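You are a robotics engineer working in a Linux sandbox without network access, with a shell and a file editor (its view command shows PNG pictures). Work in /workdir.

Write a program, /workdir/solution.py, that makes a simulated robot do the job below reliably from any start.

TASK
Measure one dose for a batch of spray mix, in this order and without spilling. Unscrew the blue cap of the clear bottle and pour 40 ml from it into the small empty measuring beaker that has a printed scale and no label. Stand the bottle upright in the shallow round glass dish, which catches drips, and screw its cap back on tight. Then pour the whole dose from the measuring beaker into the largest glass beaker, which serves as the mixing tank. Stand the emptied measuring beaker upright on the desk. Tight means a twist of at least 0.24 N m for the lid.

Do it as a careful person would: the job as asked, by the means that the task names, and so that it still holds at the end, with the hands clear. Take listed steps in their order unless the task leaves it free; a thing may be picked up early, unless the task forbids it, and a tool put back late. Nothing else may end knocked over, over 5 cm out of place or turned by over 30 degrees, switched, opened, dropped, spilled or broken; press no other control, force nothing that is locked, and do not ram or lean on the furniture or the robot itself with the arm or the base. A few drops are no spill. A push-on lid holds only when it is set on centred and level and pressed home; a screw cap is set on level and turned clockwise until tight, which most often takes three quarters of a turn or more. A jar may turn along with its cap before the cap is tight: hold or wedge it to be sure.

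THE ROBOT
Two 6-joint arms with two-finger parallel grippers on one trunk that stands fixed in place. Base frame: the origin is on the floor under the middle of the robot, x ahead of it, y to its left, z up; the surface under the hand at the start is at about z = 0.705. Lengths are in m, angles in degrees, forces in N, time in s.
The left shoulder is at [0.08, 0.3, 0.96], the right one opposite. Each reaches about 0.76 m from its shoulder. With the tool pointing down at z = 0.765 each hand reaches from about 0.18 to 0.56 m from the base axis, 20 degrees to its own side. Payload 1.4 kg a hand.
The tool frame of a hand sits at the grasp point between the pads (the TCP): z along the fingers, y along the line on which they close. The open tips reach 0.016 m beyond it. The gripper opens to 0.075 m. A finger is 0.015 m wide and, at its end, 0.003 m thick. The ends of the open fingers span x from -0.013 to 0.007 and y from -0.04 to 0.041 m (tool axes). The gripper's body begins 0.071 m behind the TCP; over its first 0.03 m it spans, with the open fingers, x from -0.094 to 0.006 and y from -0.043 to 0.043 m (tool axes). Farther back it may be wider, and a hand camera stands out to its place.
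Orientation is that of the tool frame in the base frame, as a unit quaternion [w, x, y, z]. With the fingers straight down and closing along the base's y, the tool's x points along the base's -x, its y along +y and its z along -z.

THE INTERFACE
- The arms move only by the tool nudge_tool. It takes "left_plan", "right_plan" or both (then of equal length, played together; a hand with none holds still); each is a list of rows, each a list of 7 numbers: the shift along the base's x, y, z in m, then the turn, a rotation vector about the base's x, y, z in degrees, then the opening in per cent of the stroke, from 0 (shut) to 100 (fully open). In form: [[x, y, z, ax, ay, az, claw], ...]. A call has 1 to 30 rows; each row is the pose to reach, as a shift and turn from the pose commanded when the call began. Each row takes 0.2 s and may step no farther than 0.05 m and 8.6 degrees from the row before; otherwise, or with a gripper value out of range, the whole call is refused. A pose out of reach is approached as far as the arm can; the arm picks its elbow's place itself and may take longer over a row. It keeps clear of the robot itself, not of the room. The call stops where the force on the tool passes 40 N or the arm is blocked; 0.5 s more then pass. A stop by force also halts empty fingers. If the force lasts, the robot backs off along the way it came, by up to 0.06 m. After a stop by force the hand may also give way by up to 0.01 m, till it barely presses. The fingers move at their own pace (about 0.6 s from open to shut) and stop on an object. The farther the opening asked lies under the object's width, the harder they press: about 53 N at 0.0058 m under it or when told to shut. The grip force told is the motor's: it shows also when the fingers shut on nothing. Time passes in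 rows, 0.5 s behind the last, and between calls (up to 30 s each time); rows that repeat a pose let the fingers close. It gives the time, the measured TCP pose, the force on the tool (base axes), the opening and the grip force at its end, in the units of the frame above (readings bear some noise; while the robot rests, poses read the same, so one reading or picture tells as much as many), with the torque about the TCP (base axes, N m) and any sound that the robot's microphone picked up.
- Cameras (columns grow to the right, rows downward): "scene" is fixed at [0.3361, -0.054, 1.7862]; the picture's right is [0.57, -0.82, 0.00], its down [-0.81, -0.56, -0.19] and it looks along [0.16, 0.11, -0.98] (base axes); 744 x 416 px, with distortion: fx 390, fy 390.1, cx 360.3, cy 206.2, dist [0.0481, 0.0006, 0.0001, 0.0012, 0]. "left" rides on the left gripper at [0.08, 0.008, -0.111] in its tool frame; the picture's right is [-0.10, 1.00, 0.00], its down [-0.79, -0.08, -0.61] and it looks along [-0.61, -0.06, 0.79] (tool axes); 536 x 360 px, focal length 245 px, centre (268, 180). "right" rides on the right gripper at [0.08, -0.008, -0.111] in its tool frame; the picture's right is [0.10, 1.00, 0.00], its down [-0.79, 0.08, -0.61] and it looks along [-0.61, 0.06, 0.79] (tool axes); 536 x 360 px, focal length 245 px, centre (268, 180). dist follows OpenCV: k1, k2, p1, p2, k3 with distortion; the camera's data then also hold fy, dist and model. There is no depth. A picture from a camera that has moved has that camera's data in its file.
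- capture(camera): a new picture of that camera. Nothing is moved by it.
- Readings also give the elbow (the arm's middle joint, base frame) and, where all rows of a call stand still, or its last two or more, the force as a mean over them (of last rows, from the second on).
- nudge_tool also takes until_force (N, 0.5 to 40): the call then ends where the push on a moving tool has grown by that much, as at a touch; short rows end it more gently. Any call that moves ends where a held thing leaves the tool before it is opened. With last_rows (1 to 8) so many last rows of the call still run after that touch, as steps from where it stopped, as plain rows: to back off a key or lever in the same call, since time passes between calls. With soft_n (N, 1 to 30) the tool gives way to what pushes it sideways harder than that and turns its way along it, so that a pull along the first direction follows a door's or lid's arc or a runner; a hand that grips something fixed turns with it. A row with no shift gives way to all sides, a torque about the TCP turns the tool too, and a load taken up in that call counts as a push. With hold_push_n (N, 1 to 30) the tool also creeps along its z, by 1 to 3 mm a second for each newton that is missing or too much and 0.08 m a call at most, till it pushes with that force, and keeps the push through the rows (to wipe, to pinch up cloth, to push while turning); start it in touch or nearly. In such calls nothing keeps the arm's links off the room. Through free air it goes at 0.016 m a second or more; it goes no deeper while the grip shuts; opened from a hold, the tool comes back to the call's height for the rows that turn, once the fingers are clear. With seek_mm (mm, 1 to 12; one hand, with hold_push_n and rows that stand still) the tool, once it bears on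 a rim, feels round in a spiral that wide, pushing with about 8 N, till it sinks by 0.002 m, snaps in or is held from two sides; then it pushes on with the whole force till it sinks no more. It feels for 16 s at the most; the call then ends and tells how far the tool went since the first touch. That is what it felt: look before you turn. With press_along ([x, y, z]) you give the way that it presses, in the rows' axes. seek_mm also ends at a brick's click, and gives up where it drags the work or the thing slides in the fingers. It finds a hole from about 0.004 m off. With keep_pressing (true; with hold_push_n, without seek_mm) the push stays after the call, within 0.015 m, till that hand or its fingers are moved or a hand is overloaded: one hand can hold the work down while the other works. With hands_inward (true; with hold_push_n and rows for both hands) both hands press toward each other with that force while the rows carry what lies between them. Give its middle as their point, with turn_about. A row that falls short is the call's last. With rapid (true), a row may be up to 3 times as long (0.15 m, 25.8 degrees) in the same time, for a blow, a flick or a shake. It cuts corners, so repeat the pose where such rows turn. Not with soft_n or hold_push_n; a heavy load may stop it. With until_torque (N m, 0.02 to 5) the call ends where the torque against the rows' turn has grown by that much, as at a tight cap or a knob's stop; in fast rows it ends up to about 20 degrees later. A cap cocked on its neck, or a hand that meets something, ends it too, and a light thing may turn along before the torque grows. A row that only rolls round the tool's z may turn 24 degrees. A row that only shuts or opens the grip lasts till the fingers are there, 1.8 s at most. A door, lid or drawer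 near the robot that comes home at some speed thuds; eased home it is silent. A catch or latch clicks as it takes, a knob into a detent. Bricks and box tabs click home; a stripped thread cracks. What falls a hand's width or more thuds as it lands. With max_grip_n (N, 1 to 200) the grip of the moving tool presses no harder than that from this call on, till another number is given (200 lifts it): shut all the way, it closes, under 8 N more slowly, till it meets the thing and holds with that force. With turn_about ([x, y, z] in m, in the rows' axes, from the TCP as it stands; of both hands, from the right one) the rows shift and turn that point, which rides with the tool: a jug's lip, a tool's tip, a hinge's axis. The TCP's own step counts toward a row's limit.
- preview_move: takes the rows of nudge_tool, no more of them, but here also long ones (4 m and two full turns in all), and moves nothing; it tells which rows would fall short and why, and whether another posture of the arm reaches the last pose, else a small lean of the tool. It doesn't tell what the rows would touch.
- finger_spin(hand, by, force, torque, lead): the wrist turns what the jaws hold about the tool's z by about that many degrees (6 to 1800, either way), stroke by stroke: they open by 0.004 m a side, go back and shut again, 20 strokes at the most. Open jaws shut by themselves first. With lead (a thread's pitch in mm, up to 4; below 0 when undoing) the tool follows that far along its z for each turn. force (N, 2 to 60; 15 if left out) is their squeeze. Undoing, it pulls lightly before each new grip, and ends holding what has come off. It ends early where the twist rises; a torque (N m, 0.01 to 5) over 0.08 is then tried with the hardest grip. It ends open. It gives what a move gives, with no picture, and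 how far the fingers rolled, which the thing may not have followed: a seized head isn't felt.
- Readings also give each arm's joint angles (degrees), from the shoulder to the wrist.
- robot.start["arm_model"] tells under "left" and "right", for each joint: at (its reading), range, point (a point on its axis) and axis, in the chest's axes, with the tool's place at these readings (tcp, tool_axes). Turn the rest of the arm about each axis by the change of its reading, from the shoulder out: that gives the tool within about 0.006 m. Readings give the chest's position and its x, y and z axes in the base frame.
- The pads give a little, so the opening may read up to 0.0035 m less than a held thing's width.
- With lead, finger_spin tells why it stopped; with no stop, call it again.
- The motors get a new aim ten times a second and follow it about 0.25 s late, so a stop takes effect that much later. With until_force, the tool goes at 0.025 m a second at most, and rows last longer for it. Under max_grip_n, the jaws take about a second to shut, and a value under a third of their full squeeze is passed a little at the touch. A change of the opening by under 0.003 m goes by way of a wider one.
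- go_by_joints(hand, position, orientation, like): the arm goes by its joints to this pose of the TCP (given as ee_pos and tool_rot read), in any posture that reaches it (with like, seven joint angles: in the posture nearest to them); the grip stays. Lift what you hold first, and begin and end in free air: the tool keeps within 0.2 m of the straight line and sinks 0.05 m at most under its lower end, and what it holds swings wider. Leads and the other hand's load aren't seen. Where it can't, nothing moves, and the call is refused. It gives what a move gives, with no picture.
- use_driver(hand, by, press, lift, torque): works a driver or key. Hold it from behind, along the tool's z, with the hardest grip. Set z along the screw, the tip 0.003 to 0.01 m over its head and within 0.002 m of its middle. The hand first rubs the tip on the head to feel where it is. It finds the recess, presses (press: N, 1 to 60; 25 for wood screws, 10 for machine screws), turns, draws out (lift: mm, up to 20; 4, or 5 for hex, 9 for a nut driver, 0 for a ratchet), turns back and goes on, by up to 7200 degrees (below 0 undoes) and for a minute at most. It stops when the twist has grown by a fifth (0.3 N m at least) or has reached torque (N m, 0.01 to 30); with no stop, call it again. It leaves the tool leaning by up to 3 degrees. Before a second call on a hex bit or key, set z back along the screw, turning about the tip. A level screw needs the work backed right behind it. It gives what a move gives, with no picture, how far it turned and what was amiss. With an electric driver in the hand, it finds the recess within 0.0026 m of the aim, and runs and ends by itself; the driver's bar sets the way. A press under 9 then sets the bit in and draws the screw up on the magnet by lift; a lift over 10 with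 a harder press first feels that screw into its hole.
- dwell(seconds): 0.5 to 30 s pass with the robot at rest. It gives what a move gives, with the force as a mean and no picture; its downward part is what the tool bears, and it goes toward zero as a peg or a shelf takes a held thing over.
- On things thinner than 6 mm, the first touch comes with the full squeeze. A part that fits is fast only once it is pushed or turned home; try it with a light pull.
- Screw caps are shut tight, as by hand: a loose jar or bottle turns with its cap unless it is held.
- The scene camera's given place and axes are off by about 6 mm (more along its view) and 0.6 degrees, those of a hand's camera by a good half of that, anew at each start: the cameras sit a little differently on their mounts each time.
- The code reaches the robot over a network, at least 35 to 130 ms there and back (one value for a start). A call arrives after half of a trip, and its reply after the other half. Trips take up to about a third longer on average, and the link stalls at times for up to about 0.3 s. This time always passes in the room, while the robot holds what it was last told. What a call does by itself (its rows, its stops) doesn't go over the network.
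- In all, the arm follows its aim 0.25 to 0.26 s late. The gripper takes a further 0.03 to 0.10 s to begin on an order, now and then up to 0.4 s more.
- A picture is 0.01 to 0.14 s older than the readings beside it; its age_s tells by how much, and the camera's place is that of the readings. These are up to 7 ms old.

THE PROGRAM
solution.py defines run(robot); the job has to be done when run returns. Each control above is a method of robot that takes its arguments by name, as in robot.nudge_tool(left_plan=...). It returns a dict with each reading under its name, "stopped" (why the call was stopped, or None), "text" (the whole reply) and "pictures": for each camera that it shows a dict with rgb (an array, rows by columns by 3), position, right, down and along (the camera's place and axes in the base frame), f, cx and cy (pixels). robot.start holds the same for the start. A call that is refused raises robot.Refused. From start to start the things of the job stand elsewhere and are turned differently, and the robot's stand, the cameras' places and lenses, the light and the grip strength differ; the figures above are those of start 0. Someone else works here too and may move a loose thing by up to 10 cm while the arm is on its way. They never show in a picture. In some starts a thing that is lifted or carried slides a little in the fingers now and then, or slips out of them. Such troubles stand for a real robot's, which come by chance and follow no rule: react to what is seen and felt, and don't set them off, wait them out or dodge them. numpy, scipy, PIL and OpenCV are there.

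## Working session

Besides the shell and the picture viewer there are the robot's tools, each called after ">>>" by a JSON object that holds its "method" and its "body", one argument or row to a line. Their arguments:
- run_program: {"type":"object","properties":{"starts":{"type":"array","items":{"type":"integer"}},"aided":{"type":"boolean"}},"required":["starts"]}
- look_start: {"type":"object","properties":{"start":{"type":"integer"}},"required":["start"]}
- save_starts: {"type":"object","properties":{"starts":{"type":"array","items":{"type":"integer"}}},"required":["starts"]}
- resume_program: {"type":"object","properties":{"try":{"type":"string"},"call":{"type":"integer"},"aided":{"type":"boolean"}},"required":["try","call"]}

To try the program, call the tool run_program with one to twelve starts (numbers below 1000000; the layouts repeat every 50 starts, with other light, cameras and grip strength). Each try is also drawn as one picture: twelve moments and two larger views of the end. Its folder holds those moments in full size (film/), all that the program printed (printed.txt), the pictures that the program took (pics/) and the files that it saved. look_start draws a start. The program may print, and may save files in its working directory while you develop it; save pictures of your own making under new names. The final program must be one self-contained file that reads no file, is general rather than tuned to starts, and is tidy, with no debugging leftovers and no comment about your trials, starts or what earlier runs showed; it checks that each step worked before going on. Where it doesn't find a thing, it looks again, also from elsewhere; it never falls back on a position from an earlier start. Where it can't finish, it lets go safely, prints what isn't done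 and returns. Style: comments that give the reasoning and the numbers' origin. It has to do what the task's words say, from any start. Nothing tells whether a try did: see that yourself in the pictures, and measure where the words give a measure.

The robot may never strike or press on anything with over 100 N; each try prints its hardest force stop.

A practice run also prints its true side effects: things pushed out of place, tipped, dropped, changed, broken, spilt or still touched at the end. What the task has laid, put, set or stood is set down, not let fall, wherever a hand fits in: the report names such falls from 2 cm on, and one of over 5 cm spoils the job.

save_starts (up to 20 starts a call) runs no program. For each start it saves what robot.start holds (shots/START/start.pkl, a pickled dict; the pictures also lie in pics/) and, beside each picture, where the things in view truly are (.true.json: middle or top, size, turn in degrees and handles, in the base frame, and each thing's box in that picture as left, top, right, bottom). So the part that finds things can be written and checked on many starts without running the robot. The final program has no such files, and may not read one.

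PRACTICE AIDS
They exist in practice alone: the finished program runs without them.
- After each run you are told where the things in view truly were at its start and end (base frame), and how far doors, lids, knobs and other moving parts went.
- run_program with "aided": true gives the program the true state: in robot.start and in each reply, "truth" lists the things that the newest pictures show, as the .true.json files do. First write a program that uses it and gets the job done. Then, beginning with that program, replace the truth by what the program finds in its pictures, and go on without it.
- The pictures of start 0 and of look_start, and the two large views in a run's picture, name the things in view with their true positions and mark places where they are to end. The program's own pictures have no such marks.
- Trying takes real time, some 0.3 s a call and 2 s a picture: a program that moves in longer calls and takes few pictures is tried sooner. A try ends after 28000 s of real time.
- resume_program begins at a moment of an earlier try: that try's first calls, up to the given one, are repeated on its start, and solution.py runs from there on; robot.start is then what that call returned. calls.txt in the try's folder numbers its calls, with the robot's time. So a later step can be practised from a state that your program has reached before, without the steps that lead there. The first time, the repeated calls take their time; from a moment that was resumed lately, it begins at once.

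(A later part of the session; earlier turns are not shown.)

>>> {"method": "run_program", "body": {
  "starts": [102,103,106,109,112,116,151,158,163,166,167,157],
  "aided": true
}}

```text
start 102: the program ran to its end; ended at 366 s after 291 calls; force stops 0; side effects: none; picture: runs/021_start102/film.png
truly, at the start (base frame, m): working methanol bottle middle [0.377, -0.258, 0.771], turned 0.0 degrees; one hundred millilitre beaker middle [0.45, -0.02, 0.741], turned -90.0 degrees; petri dish middle [0.518, -0.196, 0.712], turned -40.0 degrees; large beaker middle [0.373, 0.081, 0.768], turned 91.0 degrees; preparation desk middle [0.7, 0.325, 0.354], turned -90.0 degrees; lid middle [0.377, -0.258, 0.833], turned 0.0 degrees; red-capped sample vial middle [0.62, 0.17, 0.725], turned -110.0 degrees; white bench wipe middle [0.644, 0.318, 0.708], its own corners [[0.57, 0.386, 0.708], [0.576, 0.249, 0.71], [0.714, 0.25, 0.708], [0.707, 0.388, 0.71]], 100% lying open; blank data disc middle [0.66, -0.25, 0.706], turned -107.0 degrees; green-capped standard vial middle [0.62, 0.13, 0.725], turned -101.0 degrees; sample vial middle [0.66, 0.17, 0.725], turned -72.0 degrees; sample vial middle [0.66, 0.15, 0.725], turned -85.0 degrees; white-capped blank vial middle [0.62, 0.09, 0.725], turned -74.0 degrees; sample vial middle [0.66, 0.13, 0.725], turned -98.0 degrees; solvent beaker middle [0.63, 0.52, 0.741], turned -90.0 degrees; vial rack of the day middle [0.64, 0.1, 0.714], turned -90.0 degrees
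truly, at the end (base frame, m): working methanol bottle middle [0.519, -0.185, 0.775], turned 5.0 degrees; one hundred millilitre beaker middle [0.451, -0.018, 0.741], turned -88.0 degrees; petri dish middle [0.513, -0.181, 0.712], turned -39.0 degrees; large beaker middle [0.373, 0.081, 0.768], turned 91.0 degrees; preparation desk middle [0.7, 0.325, 0.354], turned -90.0 degrees; lid middle [0.519, -0.185, 0.837], turned 32.0 degrees
truly, parts that move: sniffer switch turns from -7 (shut) to 7 (open) degrees: -7 at the start, -7 to -7 on the way, -7 at the end; timer clear key slides from 0 (shut) to 2 (open) mm: -0 at the start, -0 to -0 on the way, -0 at the end; timer start key slides from 0 (shut) to 2 (open) mm: -0 at the start, -0 to -0 on the way, -0 at the end; timer min key slides from 0 (shut) to 2 (open) mm: -0 at the start, -0 to -0 on the way, -0 at the end
The measuring beaker holds 42.5 ml.
The job is done.

start 103: the program ran to its end; ended at 444 s after 385 calls; force stops 0; side effects: none; picture: runs/021_start103/film.png
truly, at the start (base frame, m): working methanol bottle middle [0.353, -0.15, 0.771], turned 88.0 degrees; one hundred millilitre beaker middle [0.45, -0.02, 0.741], turned -90.0 degrees; petri dish middle [0.519, -0.36, 0.712], turned -140.0 degrees; large beaker middle [0.411, 0.226, 0.768], turned 62.0 degrees; preparation desk middle [0.7, 0.325, 0.354], turned -90.0 degrees; lid middle [0.353, -0.15, 0.833], turned 88.0 degrees; red-capped sample vial middle [0.62, 0.17, 0.725], turned -110.0 degrees; white bench wipe middle [0.644, 0.318, 0.708], its own corners [[0.57, 0.386, 0.708], [0.576, 0.249, 0.71], [0.714, 0.25, 0.708], [0.707, 0.388, 0.71]], 100% lying open; blank data disc middle [0.66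, -0.25, 0.706], turned -107.0 degrees; green-capped standard vial middle [0.62, 0.13, 0.725], turned -101.0 degrees; sample vial middle [0.66, 0.17, 0.725], turned -72.0 degrees; sample vial middle [0.66, 0.15, 0.725], turned -85.0 degrees; white-capped blank vial middle [0.62, 0.09, 0.725], turned -74.0 degrees; sample vial middle [0.66, 0.13, 0.725], turned -98.0 degrees; solvent beaker middle [0.63, 0.52, 0.741], turned -90.0 degrees; vial rack of the day middle [0.64, 0.1, 0.714], turned -90.0 degrees
truly, at the end (base frame, m): working methanol bottle middle [0.527, -0.355, 0.775], turned 48.0 degrees; one hundred millilitre beaker middle [0.453, -0.025, 0.741], turned -89.0 degrees; petri dish middle [0.526, -0.348, 0.712], turned -131.0 degrees; large beaker middle [0.411, 0.226, 0.768], turned 62.0 degrees; preparation desk middle [0.7, 0.325, 0.354], turned -90.0 degrees; lid middle [0.527, -0.355, 0.837], turned 25.0 degrees
truly, parts that move: sniffer switch turns from -7 (shut) to 7 (open) degrees: -7 at the start, -7 to -7 on the way, -7 at the end; timer start key slides from 0 (shut) to 2 (open) mm: -0 at the start, -0 to -0 on the way, -0 at the end; timer clear key slides from 0 (shut) to 2 (open) mm: -0 at the start, -0 to -0 on the way, -0 at the end; timer min key slides from 0 (shut) to 2 (open) mm: -0 at the start, -0 to -0 on the way, -0 at the end
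The measuring beaker holds 40.0 ml.
The job is done.

start 106: the program ran to its end; ended at 369 s after 308 calls; force stops 0; side effects: none; picture: runs/021_start106/film.png
truly, at the start (base frame, m): working methanol bottle middle [0.331, -0.131, 0.771], turned 158.0 degrees; one hundred millilitre beaker middle [0.45, -0.02, 0.741], turned -90.0 degrees; petri dish middle [0.491, -0.339, 0.712], turned -107.0 degrees; large beaker middle [0.368, 0.189, 0.768], turned 97.0 degrees; preparation desk middle [0.7, 0.325, 0.354], turned -90.0 degrees; lid middle [0.331, -0.131, 0.833], turned 158.0 degrees; white bench wipe middle [0.644, 0.318, 0.708], its own corners [[0.57, 0.386, 0.708], [0.576, 0.249, 0.71], [0.714, 0.25, 0.708], [0.707, 0.388, 0.71]], 100% lying open; green-capped standard vial middle [0.62, 0.13, 0.725], turned -101.0 degrees; blank data disc middle [0.66, -0.25, 0.706], turned -107.0 degrees; sample vial middle [0.66, 0.17, 0.725], turned -72.0 degrees; sample vial middle [0.66, 0.15, 0.725], turned -85.0 degrees; white-capped blank vial middle [0.62, 0.09, 0.725], turned -74.0 degrees; sample vial middle [0.66, 0.13, 0.725], turned -98.0 degrees; solvent beaker middle [0.63, 0.52, 0.741], turned -90.0 degrees; vial rack of the day middle [0.64, 0.1, 0.714], turned -90.0 degrees; extract beaker middle [0.66, -0.1, 0.735], turned -90.0 degrees
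truly, at the end (base frame, m): working methanol bottle middle [0.496, -0.337, 0.775], turned 117.0 degrees; one hundred millilitre beaker middle [0.453, -0.023, 0.741], turned -90.0 degrees; petri dish middle [0.495, -0.331, 0.712], turned -105.0 degrees; large beaker middle [0.368, 0.189, 0.768], turned 97.0 degrees; preparation desk middle [0.7, 0.325, 0.354], turned -90.0 degrees; lid middle [0.496, -0.337, 0.837], turned 144.0 degrees
truly, parts that move: label print key slides from 0 (shut) to 2 (open) mm: -0 at the start, -0 to -0 on the way, -0 at the end; label printer switch turns from -7 (shut) to 7 (open) degrees: -7 at the start, -7 to -7 on the way, -7 at the end; timer min key slides from 0 (shut) to 2 (open) mm: -0 at the start, -0 to -0 on the way, -0 at the end; timer start key slides from 0 (shut) to 2 (open) mm: -0 at the start, -0 to -0 on the way, -0 at the end; timer clear key slides from 0 (shut) to 2 (open) mm: -0 at the start, -0 to -0 on the way, -0 at the end; sniffer switch turns from -7 (shut) to 7 (open) degrees: -7 at the start, -7 to -7 on the way, -7 at the end
The measuring beaker holds 41.0 ml.
The job is done.

start 109: the program ran to its end; ended at 429 s after 369 calls; force stops 0; side effects: none; picture: runs/021_start109/film.png
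truly, at the start (base frame, m): working methanol bottle middle [0.446, -0.286, 0.771], turned -3.0 degrees; one hundred millilitre beaker middle [0.5, -0.07, 0.741], turned -90.0 degrees; petri dish middle [0.62, -0.172, 0.712], turned -101.0 degrees; large beaker middle [0.414, 0.041, 0.768], turned 176.0 degrees; preparation desk middle [0.75, 0.275, 0.354], turned -90.0 degrees; lid middle [0.446, -0.286, 0.833], turned -3.0 degrees; white bench wipe middle [0.694, 0.268, 0.708], its own corners [[0.62, 0.336, 0.708], [0.626, 0.199, 0.71], [0.764, 0.2, 0.708], [0.757, 0.338, 0.71]], 100% lying open; blank data disc middle [0.71, -0.3, 0.706], turned -107.0 degrees; solvent beaker middle [0.68, 0.47, 0.741], turned -90.0 degrees; red-capped sample vial middle [0.67, 0.12, 0.725], turned -110.0 degrees; extract beaker middle [0.71, -0.15, 0.735], turned -90.0 degrees; green-capped standard vial middle [0.67, 0.08, 0.725], turned -101.0 degrees; sample vial middle [0.71, 0.12, 0.725], turned -72.0 degrees; sample vial middle [0.71, 0.1, 0.725], turned -85.0 degrees; white-capped blank vial middle [0.67, 0.04, 0.725], turned -74.0 degrees; sample vial middle [0.71, 0.08, 0.725], turned -98.0 degrees
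truly, at the end (base frame, m): working methanol bottle middle [0.623, -0.165, 0.775], turned 0.0 degrees; one hundred millilitre beaker middle [0.505, -0.069, 0.741], turned -90.0 degrees; petri dish middle [0.617, -0.161, 0.712], turned -95.0 degrees; large beaker middle [0.414, 0.041, 0.768], turned 177.0 degrees; preparation desk middle [0.75, 0.275, 0.354], turned -90.0 degrees
truly, parts that move: sniffer switch turns from -7 (shut) to 7 (open) degrees: -7 at the start, -7 to -7 on the way, -7 at the end; timer clear key slides from 0 (shut) to 2 (open) mm: -0 at the start, -0 to -0 on the way, -0 at the end; timer start key slides from 0 (shut) to 2 (open) mm: -0 at the start, -0 to -0 on the way, -0 at the end; timer min key slides from 0 (shut) to 2 (open) mm: -0 at the start, -0 to -0 on the way, -0 at the end
The measuring beaker holds 39.3 ml.
The job is done.

start 112: the program ran to its end; ended at 368 s after 319 calls; force stops 0; side effects: none; picture: runs/021_start112/film.png
truly, at the start (base frame, m): working methanol bottle middle [0.417, -0.351, 0.771], turned 50.0 degrees; one hundred millilitre beaker middle [0.5, -0.02, 0.741], turned -90.0 degrees; petri dish middle [0.551, -0.127, 0.712], turned 17.0 degrees; large beaker middle [0.515, 0.265, 0.768], turned -86.0 degrees; preparation desk middle [0.75, 0.325, 0.354], turned -90.0 degrees; lid middle [0.417, -0.351, 0.833], turned 50.0 degrees; red-capped sample vial middle [0.67, 0.17, 0.725], turned -110.0 degrees; white bench wipe middle [0.694, 0.318, 0.708], its own corners [[0.62, 0.386, 0.708], [0.626, 0.249, 0.71], [0.764, 0.25, 0.708], [0.757, 0.388, 0.71]], 100% lying open; green-capped standard vial middle [0.67, 0.13, 0.725], turned -101.0 degrees;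 blank data disc middle [0.71, -0.25, 0.706], turned -107.0 degrees; sample vial middle [0.71, 0.17, 0.725], turned -72.0 degrees; white-capped blank vial middle [0.67, 0.09, 0.725], turned -74.0 degrees; sample vial middle [0.71, 0.15, 0.725], turned -85.0 degrees; solvent beaker middle [0.68, 0.52, 0.741], turned -90.0 degrees; sample vial middle [0.71, 0.13, 0.725], turned -98.0 degrees; vial rack of the day middle [0.69, 0.1, 0.714], turned -90.0 degrees
truly, at the end (base frame, m): working methanol bottle middle [0.548, -0.118, 0.775], turned 73.0 degrees; one hundred millilitre beaker middle [0.505, -0.025, 0.741], turned -91.0 degrees; petri dish middle [0.543, -0.123, 0.712], turned 16.0 degrees; large beaker middle [0.515, 0.265, 0.768], turned -86.0 degrees; preparation desk middle [0.75, 0.325, 0.354], turned -90.0 degrees
truly, parts that move: sniffer switch turns from -7 (shut) to 7 (open) degrees: -7 at the start, -7 to -7 on the way, -7 at the end; timer min key slides from 0 (shut) to 2 (open) mm: -0 at the start, -0 to -0 on the way, -0 at the end
The measuring beaker holds 39.8 ml.
The job is done.

start 116: the program ran to its end; ended at 244 s after 199 calls; force stops 0; side effects: none; picture: runs/021_start116/film.png
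truly, at the start (base frame, m): working methanol bottle middle [0.409, -0.057, 0.771], turned 111.0 degrees; one hundred millilitre beaker middle [0.5, 0.03, 0.741], turned -90.0 degrees; petri dish middle [0.526, -0.236, 0.712], turned 106.0 degrees; large beaker middle [0.561, 0.191, 0.768], turned 9.0 degrees; preparation desk middle [0.75, 0.375, 0.354], turned -90.0 degrees; lid middle [0.409, -0.057, 0.833], turned 111.0 degrees; red-capped sample vial middle [0.67, 0.22, 0.725], turned -110.0 degrees; green-capped standard vial middle [0.67, 0.18, 0.725], turned -101.0 degrees; white bench wipe middle [0.694, 0.368, 0.708], its own corners [[0.62, 0.436, 0.708], [0.626, 0.299, 0.71], [0.764, 0.3, 0.708], [0.757, 0.438, 0.71]], 100% lying open; white-capped blank vial middle [0.67, 0.14, 0.725], turned -74.0 degrees; sample vial middle [0.71, 0.22, 0.725], turned -72.0 degrees; sample vial middle [0.71, 0.2, 0.725], turned -85.0 degrees; vial rack of the day middle [0.69, 0.15, 0.714], turned -90.0 degrees; sample vial middle [0.71, 0.18, 0.725], turned -98.0 degrees; blank data disc middle [0.71, -0.2, 0.706], turned -107.0 degrees; sample vial middle [0.71, 0.14, 0.725], turned -107.0 degrees
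truly, at the end (base frame, m): working methanol bottle middle [0.552, -0.034, 0.771], turned 106.0 degrees; one hundred millilitre beaker middle [0.5, 0.03, 0.741], turned -90.0 degrees; petri dish middle [0.526, -0.236, 0.712], turned 106.0 degrees; large beaker middle [0.566, 0.203, 0.768], turned 8.0 degrees; preparation desk middle [0.75, 0.375, 0.354], turned -90.0 degrees; lid middle [0.498, 0.115, 0.713], turned 101.0 degrees; white-capped blank vial middle [0.67, 0.14, 0.725], turned -74.0 degrees; green-capped standard vial middle [0.67, 0.18, 0.725], turned -101.0 degrees; red-capped sample vial middle [0.67, 0.22, 0.725], turned -110.0 degrees; vial rack of the day middle [0.69, 0.15, 0.714], turned -90.0 degrees; sample vial middle [0.71, 0.12, 0.725], turned -70.0 degrees; sample vial middle [0.71, 0.14, 0.725], turned -107.0 degrees; sample vial middle [0.71, 0.08, 0.725], turned -96.0 degrees; sample vial middle [0.71, 0.18, 0.725], turned -98.0 degrees; sample vial middle [0.71, 0.2, 0.725], turned -85.0 degrees; sample vial middle [0.71, 0.22, 0.725], turned -72.0 degrees
While trying to pour 40 ml into the measuring beaker: the bottle slipped out of the right hand
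While trying to pour 40 ml into the measuring beaker: the right hand's camera does not find the bottle
While trying to pour 40 ml into the measuring beaker: the right hand's camera does not find the bottle
While trying to pour 40 ml into the measuring beaker: the right hand's camera does not find the bottle
Not done: pour 40 ml into the measuring beaker; stand the bottle in the dish; screw the cap on tight; slide the dish back to its place; pour the dose into the tank; stand the measuring beaker on the desk.

start 151: the program ran to its end; ended at 370 s after 313 calls; force stops 0; side effects: none; picture: runs/021_start151/film.png
truly, at the start (base frame, m): working methanol bottle middle [0.365, -0.266, 0.771], turned 162.0 degrees; one hundred millilitre beaker middle [0.4, -0.07, 0.741], turned -90.0 degrees; petri dish middle [0.47, -0.347, 0.712], turned -99.0 degrees; large beaker middle [0.434, 0.245, 0.768], turned 167.0 degrees; preparation desk middle [0.65, 0.275, 0.354], turned -90.0 degrees; lid middle [0.365, -0.266, 0.833], turned 162.0 degrees; white bench wipe middle [0.594, 0.268, 0.708], its own corners [[0.52, 0.336, 0.708], [0.526, 0.199, 0.71], [0.664, 0.2, 0.708], [0.657, 0.338, 0.71]], 100% lying open; blank data disc middle [0.61, -0.3, 0.706], turned -107.0 degrees; solvent beaker middle [0.58, 0.47, 0.741], turned -90.0 degrees; red-capped sample vial middle [0.57, 0.12, 0.725], turned -110.0 degrees; extract beaker middle [0.61, -0.15, 0.735], turned -90.0 degrees; sample vial middle [0.61, 0.12, 0.725], turned -72.0 degrees; green-capped standard vial middle [0.57, 0.08, 0.725], turned -101.0 degrees; sample vial middle [0.61, 0.1, 0.725], turned -85.0 degrees; sample vial middle [0.61, 0.08, 0.725], turned -98.0 degrees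; white-capped blank vial middle [0.57, 0.04, 0.725], turned -74.0 degrees
truly, at the end (base frame, m): working methanol bottle middle [0.477, -0.34, 0.775], turned 136.0 degrees; one hundred millilitre beaker middle [0.405, -0.075, 0.741], turned -87.0 degrees; petri dish middle [0.477, -0.333, 0.712], turned -97.0 degrees; large beaker middle [0.434, 0.245, 0.768], turned 167.0 degrees; preparation desk middle [0.65, 0.275, 0.354], turned -90.0 degrees; lid middle [0.477, -0.34, 0.837], turned 177.0 degrees; solvent beaker middle [0.58, 0.47, 0.741], turned -90.0 degrees
truly, parts that move: timer start key slides from 0 (shut) to 2 (open) mm: -0 at the start, -0 to -0 on the way, -0 at the end; sniffer switch turns from -7 (shut) to 7 (open) degrees: -7 at the start, -7 to -7 on the way, -7 at the end; timer clear key slides from 0 (shut) to 2 (open) mm: -0 at the start, -0 to -0 on the way, -0 at the end; timer min key slides from 0 (shut) to 2 (open) mm: -0 at the start, -0 to -0 on the way, -0 at the end
The measuring beaker holds 39.9 ml.
The job is done.

start 158: the program ran to its end; ended at 409 s after 366 calls; force stops 0; side effects: none; picture: runs/021_start158/film.png
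truly, at the start (base frame, m): working methanol bottle middle [0.297, -0.239, 0.771], turned 56.0 degrees; one hundred millilitre beaker middle [0.4, 0.03, 0.741], turned -90.0 degrees; petri dish middle [0.452, -0.323, 0.712], turned -136.0 degrees; large beaker middle [0.353, 0.24, 0.768], turned -98.0 degrees; preparation desk middle [0.65, 0.375, 0.354], turned -90.0 degrees; lid middle [0.297, -0.239, 0.833], turned 56.0 degrees; red-capped sample vial middle [0.57, 0.22, 0.725], turned -110.0 degrees; green-capped standard vial middle [0.57, 0.18, 0.725], turned -101.0 degrees; white bench wipe middle [0.594, 0.368, 0.708], its own corners [[0.52, 0.436, 0.708], [0.526, 0.299, 0.71], [0.664, 0.3, 0.708], [0.657, 0.438, 0.71]], 100% lying open; sample vial middle [0.61, 0.22, 0.725], turned -72.0 degrees; sample vial middle [0.61, 0.2, 0.725], turned -85.0 degrees; white-capped blank vial middle [0.57, 0.14, 0.725], turned -74.0 degrees; sample vial middle [0.61, 0.18, 0.725], turned -98.0 degrees; blank data disc middle [0.61, -0.2, 0.706], turned -107.0 degrees; vial rack of the day middle [0.59, 0.15, 0.714], turned -90.0 degrees; sample vial middle [0.61, 0.14, 0.725], turned -107.0 degrees
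truly, at the end (base frame, m): working methanol bottle middle [0.458, -0.314, 0.775], turned 34.0 degrees; one hundred millilitre beaker middle [0.401, 0.03, 0.741], turned -90.0 degrees; petri dish middle [0.459, -0.307, 0.712], turned -131.0 degrees; large beaker middle [0.353, 0.24, 0.768], turned -98.0 degrees; preparation desk middle [0.65, 0.375, 0.354], turned -90.0 degrees; lid middle [0.458, -0.314, 0.837], turned 36.0 degrees; white chromatograph oven door middle [0.307, -0.803, 0.957], turned to 0.0 degrees (shut 0.0, open 100.0)
truly, parts that move: white chromatograph oven door turns from 0 (shut) to 100 (open) degrees: 0 at the start, 0 to 0 on the way, 0 at the end; sniffer switch turns from -7 (shut) to 7 (open) degrees: -7 at the start, -7 to -7 on the way, -7 at the end; timer start key slides from 0 (shut) to 2 (open) mm: -0 at the start, -0 to -0 on the way, -0 at the end; timer min key slides from 0 (shut) to 2 (open) mm: -0 at the start, -0 to -0 on the way, -0 at the end; timer clear key slides from 0 (shut) to 2 (open) mm: -0 at the start, -0 to -0 on the way, -0 at the end
The measuring beaker holds 39.4 ml.
The job is done.

start 163: the program ran to its end; ended at 360 s after 309 calls; force stops 0; side effects: none; picture: runs/021_start163/film.png
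truly, at the start (base frame, m): working methanol bottle middle [0.372, -0.325, 0.771], turned 42.0 degrees; one hundred millilitre beaker middle [0.45, -0.02, 0.741], turned -90.0 degrees; petri dish middle [0.515, -0.172, 0.712], turned 63.0 degrees; large beaker middle [0.435, 0.221, 0.768], turned -66.0 degrees; preparation desk middle [0.7, 0.325, 0.354], turned -90.0 degrees; lid middle [0.372, -0.325, 0.833], turned 42.0 degrees; red-capped sample vial middle [0.62, 0.17, 0.725], turned -110.0 degrees; white bench wipe middle [0.644, 0.318, 0.708], its own corners [[0.57, 0.386, 0.708], [0.576, 0.249, 0.71], [0.714, 0.25, 0.708], [0.707, 0.388, 0.71]], 100% lying open; blank data disc middle [0.66, -0.25, 0.706], turned -107.0 degrees; green-capped standard vial middle [0.62, 0.13, 0.725], turned -101.0 degrees; sample vial middle [0.66, 0.17, 0.725], turned -72.0 degrees; sample vial middle [0.66, 0.15, 0.725], turned -85.0 degrees; white-capped blank vial middle [0.62, 0.09, 0.725], turned -74.0 degrees; sample vial middle [0.66, 0.13, 0.725], turned -98.0 degrees; solvent beaker middle [0.63, 0.52, 0.741], turned -90.0 degrees; vial rack of the day middle [0.64, 0.1, 0.714], turned -90.0 degrees
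truly, at the end (base frame, m): working methanol bottle middle [0.51, -0.161, 0.775], turned 59.0 degrees; one hundred millilitre beaker middle [0.456, -0.024, 0.741], turned -90.0 degrees; petri dish middle [0.503, -0.159, 0.712], turned 64.0 degrees; large beaker middle [0.435, 0.221, 0.768], turned -66.0 degrees; preparation desk middle [0.7, 0.325, 0.354], turned -90.0 degrees; lid middle [0.51, -0.161, 0.837], turned 92.0 degrees
truly, parts that move: sniffer switch turns from -7 (shut) to 7 (open) degrees: -7 at the start, -7 to -7 on the way, -7 at the end; timer clear key slides from 0 (shut) to 2 (open) mm: -0 at the start, -0 to -0 on the way, -0 at the end; timer min key slides from 0 (shut) to 2 (open) mm: -0 at the start, -0 to -0 on the way, -0 at the end; timer start key slides from 0 (shut) to 2 (open) mm: -0 at the start, -0 to -0 on the way, -0 at the end
The measuring beaker holds 39.5 ml.
The job is done.

start 166: the program ran to its end; ended at 434 s after 362 calls; force stops 0; side effects: none; picture: runs/021_start166/film.png
truly, at the start (base frame, m): working methanol bottle middle [0.409, -0.057, 0.771], turned 111.0 degrees; one hundred millilitre beaker middle [0.5, 0.03, 0.741], turned -90.0 degrees; petri dish middle [0.526, -0.236, 0.712], turned 106.0 degrees; large beaker middle [0.561, 0.191, 0.768], turned 9.0 degrees; preparation desk middle [0.75, 0.375, 0.354], turned -90.0 degrees; lid middle [0.409, -0.057, 0.833], turned 111.0 degrees; red-capped sample vial middle [0.67, 0.22, 0.725], turned -110.0 degrees; green-capped standard vial middle [0.67, 0.18, 0.725], turned -101.0 degrees; white bench wipe middle [0.694, 0.368, 0.708], its own corners [[0.62, 0.436, 0.708], [0.626, 0.299, 0.71], [0.764, 0.3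, 0.708], [0.757, 0.438, 0.71]], 100% lying open; white-capped blank vial middle [0.67, 0.14, 0.725], turned -74.0 degrees; sample vial middle [0.71, 0.22, 0.725], turned -72.0 degrees; sample vial middle [0.71, 0.2, 0.725], turned -85.0 degrees; vial rack of the day middle [0.69, 0.15, 0.714], turned -90.0 degrees; sample vial middle [0.71, 0.18, 0.725], turned -98.0 degrees; blank data disc middle [0.71, -0.2, 0.706], turned -107.0 degrees; sample vial middle [0.71, 0.14, 0.725], turned -107.0 degrees
truly, at the end (base frame, m): working methanol bottle middle [0.543, -0.225, 0.775], turned 80.0 degrees; one hundred millilitre beaker middle [0.504, 0.027, 0.741], turned -90.0 degrees; petri dish middle [0.539, -0.219, 0.712], turned 108.0 degrees; large beaker middle [0.561, 0.191, 0.768], turned 9.0 degrees; preparation desk middle [0.75, 0.375, 0.354], turned -90.0 degrees; lid middle [0.543, -0.225, 0.837], turned 111.0 degrees
truly, parts that move: timer min key slides from 0 (shut) to 2 (open) mm: -0 at the start, -0 to -0 on the way, -0 at the end; timer start key slides from 0 (shut) to 2 (open) mm: -0 at the start, -0 to -0 on the way, -0 at the end; timer clear key slides from 0 (shut) to 2 (open) mm: -0 at the start, -0 to -0 on the way, -0 at the end; sniffer switch turns from -7 (shut) to 7 (open) degrees: -7 at the start, -7 to -7 on the way, -7 at the end
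The measuring beaker holds 39.4 ml.
The job is done.

start 167: the program ran to its end; ended at 383 s after 324 calls; force stops 0; side effects: none; picture: runs/021_start167/film.png
truly, at the start (base frame, m): working methanol bottle middle [0.338, -0.065, 0.771], turned 126.0 degrees; one hundred millilitre beaker middle [0.45, 0.03, 0.741], turned -90.0 degrees; petri dish middle [0.507, -0.08, 0.712], turned -164.0 degrees; large beaker middle [0.494, 0.334, 0.768], turned -29.0 degrees; preparation desk middle [0.7, 0.375, 0.354], turned -90.0 degrees; lid middle [0.338, -0.065, 0.833], turned 126.0 degrees; red-capped sample vial middle [0.62, 0.22, 0.725], turned -110.0 degrees; green-capped standard vial middle [0.62, 0.18, 0.725], turned -101.0 degrees; white bench wipe middle [0.644, 0.368, 0.708], its own corners [[0.57, 0.436, 0.708], [0.576, 0.299, 0.71], [0.714, 0.3, 0.708], [0.707, 0.438, 0.71]], 100% lying open; white-capped blank vial middle [0.62, 0.14, 0.725], turned -74.0 degrees; sample vial middle [0.66, 0.22, 0.725], turned -72.0 degrees; sample vial middle [0.66, 0.2, 0.725], turned -85.0 degrees; sample vial middle [0.66, 0.18, 0.725], turned -98.0 degrees; vial rack of the day middle [0.64, 0.15, 0.714], turned -90.0 degrees; blank data disc middle [0.66, -0.2, 0.706], turned -107.0 degrees; sample vial middle [0.66, 0.14, 0.725], turned -107.0 degrees
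truly, at the end (base frame, m): working methanol bottle middle [0.505, -0.071, 0.775], turned 107.0 degrees; one hundred millilitre beaker middle [0.454, 0.025, 0.741], turned -90.0 degrees; petri dish middle [0.499, -0.075, 0.712], turned -165.0 degrees; large beaker middle [0.494, 0.334, 0.768], turned -29.0 degrees; preparation desk middle [0.7, 0.375, 0.354], turned -90.0 degrees; white chromatograph oven door middle [0.357, -0.803, 0.957], turned to 0.0 degrees (shut 0.0, open 100.0)
truly, parts that move: white chromatograph oven door turns from 0 (shut) to 100 (open) degrees: 0 at the start, 0 to 0 on the way, 0 at the end; timer min key slides from 0 (shut) to 2 (open) mm: -0 at the start, -0 to -0 on the way, -0 at the end
The measuring beaker holds 39.8 ml.
The job is done.

start 157: the program ran to its end; ended at 361 s after 285 calls; force stops 0; side effects: none; picture: runs/021_start157/film.png
truly, at the start (base frame, m): working methanol bottle middle [0.38, -0.157, 0.771], turned -118.0 degrees; one hundred millilitre beaker middle [0.45, -0.02, 0.741], turned -90.0 degrees; petri dish middle [0.423, -0.32, 0.712], turned -28.0 degrees; large beaker middle [0.512, 0.293, 0.768], turned -79.0 degrees; preparation desk middle [0.7, 0.325, 0.354], turned -90.0 degrees; lid middle [0.38, -0.157, 0.833], turned -118.0 degrees; white bench wipe middle [0.644, 0.318, 0.708], its own corners [[0.57, 0.386, 0.708], [0.576, 0.249, 0.71], [0.714, 0.25, 0.708], [0.707, 0.388, 0.71]], 100% lying open; red-capped sample vial middle [0.62, 0.17, 0.725], turned -110.0 degrees; blank data disc middle [0.66, -0.25, 0.706], turned -107.0 degrees; green-capped standard vial middle [0.62, 0.13, 0.725], turned -101.0 degrees; sample vial middle [0.66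, 0.17, 0.725], turned -72.0 degrees; sample vial middle [0.66, 0.15, 0.725], turned -85.0 degrees; white-capped blank vial middle [0.62, 0.09, 0.725], turned -74.0 degrees; solvent beaker middle [0.63, 0.52, 0.741], turned -90.0 degrees; sample vial middle [0.66, 0.13, 0.725], turned -98.0 degrees; vial rack of the day middle [0.64, 0.1, 0.714], turned -90.0 degrees
truly, at the end (base frame, m): working methanol bottle middle [0.426, -0.31, 0.775], turned -134.0 degrees; one hundred millilitre beaker middle [0.452, -0.022, 0.741], turned -90.0 degrees; petri dish middle [0.429, -0.304, 0.712], turned -21.0 degrees; large beaker middle [0.512, 0.293, 0.768], turned -79.0 degrees; preparation desk middle [0.7, 0.325, 0.354], turned -90.0 degrees; lid middle [0.426, -0.31, 0.837], turned -107.0 degrees
truly, parts that move: timer start key slides from 0 (shut) to 2 (open) mm: -0 at the start, -0 to -0 on the way, -0 at the end; timer min key slides from 0 (shut) to 2 (open) mm: -0 at the start, -0 to -0 on the way, -0 at the end; sniffer switch turns from -7 (shut) to 7 (open) degrees: -7 at the start, -7 to -7 on the way, -7 at the end; timer clear key slides from 0 (shut) to 2 (open) mm: -0 at the start, -0 to -0 on the way, -0 at the end
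The measuring beaker holds 40.6 ml.
The job is done.
```

```bash
cd /workdir; ls; ls runs | tail -30; wc src/*; ls dev
```

```text
dev
pics
runs
shots
solution.py
src
src_bak10
src_bak7
src_bak8
src_bak9
src_ctx4
start0
tab.py
017_start17
017_start8
018_start102
018_start103
018_start104
018_start105
018_start106
018_start109
018_start110
018_start111
018_start112
018_start116
018_start118
018_start119
020_start153
020_start156
020_start159
020_start162
021_start102
021_start103
021_start106
021_start109
021_start112
021_start116
021_start151
021_start157
021_start158
021_start163
021_start166
021_start167
   181    999   7262 src/p1_geometry.py
   543   4003  30338 src/p2_vision.py
   309   1893  14552 src/p3_motion.py
    97    686   5112 src/p3b_dose.py
   856   5454  46961 src/p4_job.py
  1986  13035 104225 total
a.txt
a1.py
a2.py
a3.py
a4.pk
a4.py
a5.pk
a5.py
a6.pk
a6.py
a7.py
a8.py
a9.py
b.txt
b1.py
b2.py
b3.py
b4.py
b5.py
b6.py
base.py
c2.py
c3.py
c4.py
c5.py
c6.py
c7.py
c8.py
coll.py
d1.py
d2.py
d3.py
d4.pk
d4.py
d5.py
d6.py
dr.py
ds.py
ds2.py
dv.py
e1.py
e10.py
e11.py
e12.py
e13.py
e2.py
e3.py
e4.py
e5.py
e6.py
e7.py
e8.py
e9.py
g1.py
g2.py
gp.py
hb.py
hb2.py
kin.py
lay.pk
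lg.sh
m1.py
m2.py
m3.py
m4.py
m_a.txt
m_b.txt
mk.sh
mkscenes.py
mock.py
mont.py
o1.txt
o2.txt
q1.py
q2.py
q3.pk
q3.py
q4.py
q5.py
q6.py
q7.pk
q7.py
r1.py
rec.py
replay.txt
rp.py
s1.py
s2.pk
s2.py
s3.py
s4.py
s5.py
s6.py
s7.py
sc.py
sc2.py
scenes.pk
slip.py
st.py
st2.py
synth.py
t1.py
t10.py
t11.py
t12.py
t13.py
t14.py
t15.py
t16.py
t17.py
t18.py
t19.py
t2.py
t20.py
t21.py
t22.py
t23.py
t24.py
t25.py
t26.py
t27.py
t28.py
t29.py
t3.py
t30.py
t4.py
t5.py
t6.py
t7.py
t8.py
t9.py
tk.py
u.py
u1.py
u2.py
v1.py
v10.py
v11.py
v12.py
v13.py
v2.py
v3.py
v4.py
v5.py
v6.py
v7.py
v8.py
v9.py
vis0.py
vis1.py
vis2.py
vis3.py
vis4.py
wrap.py
xlib.py
```

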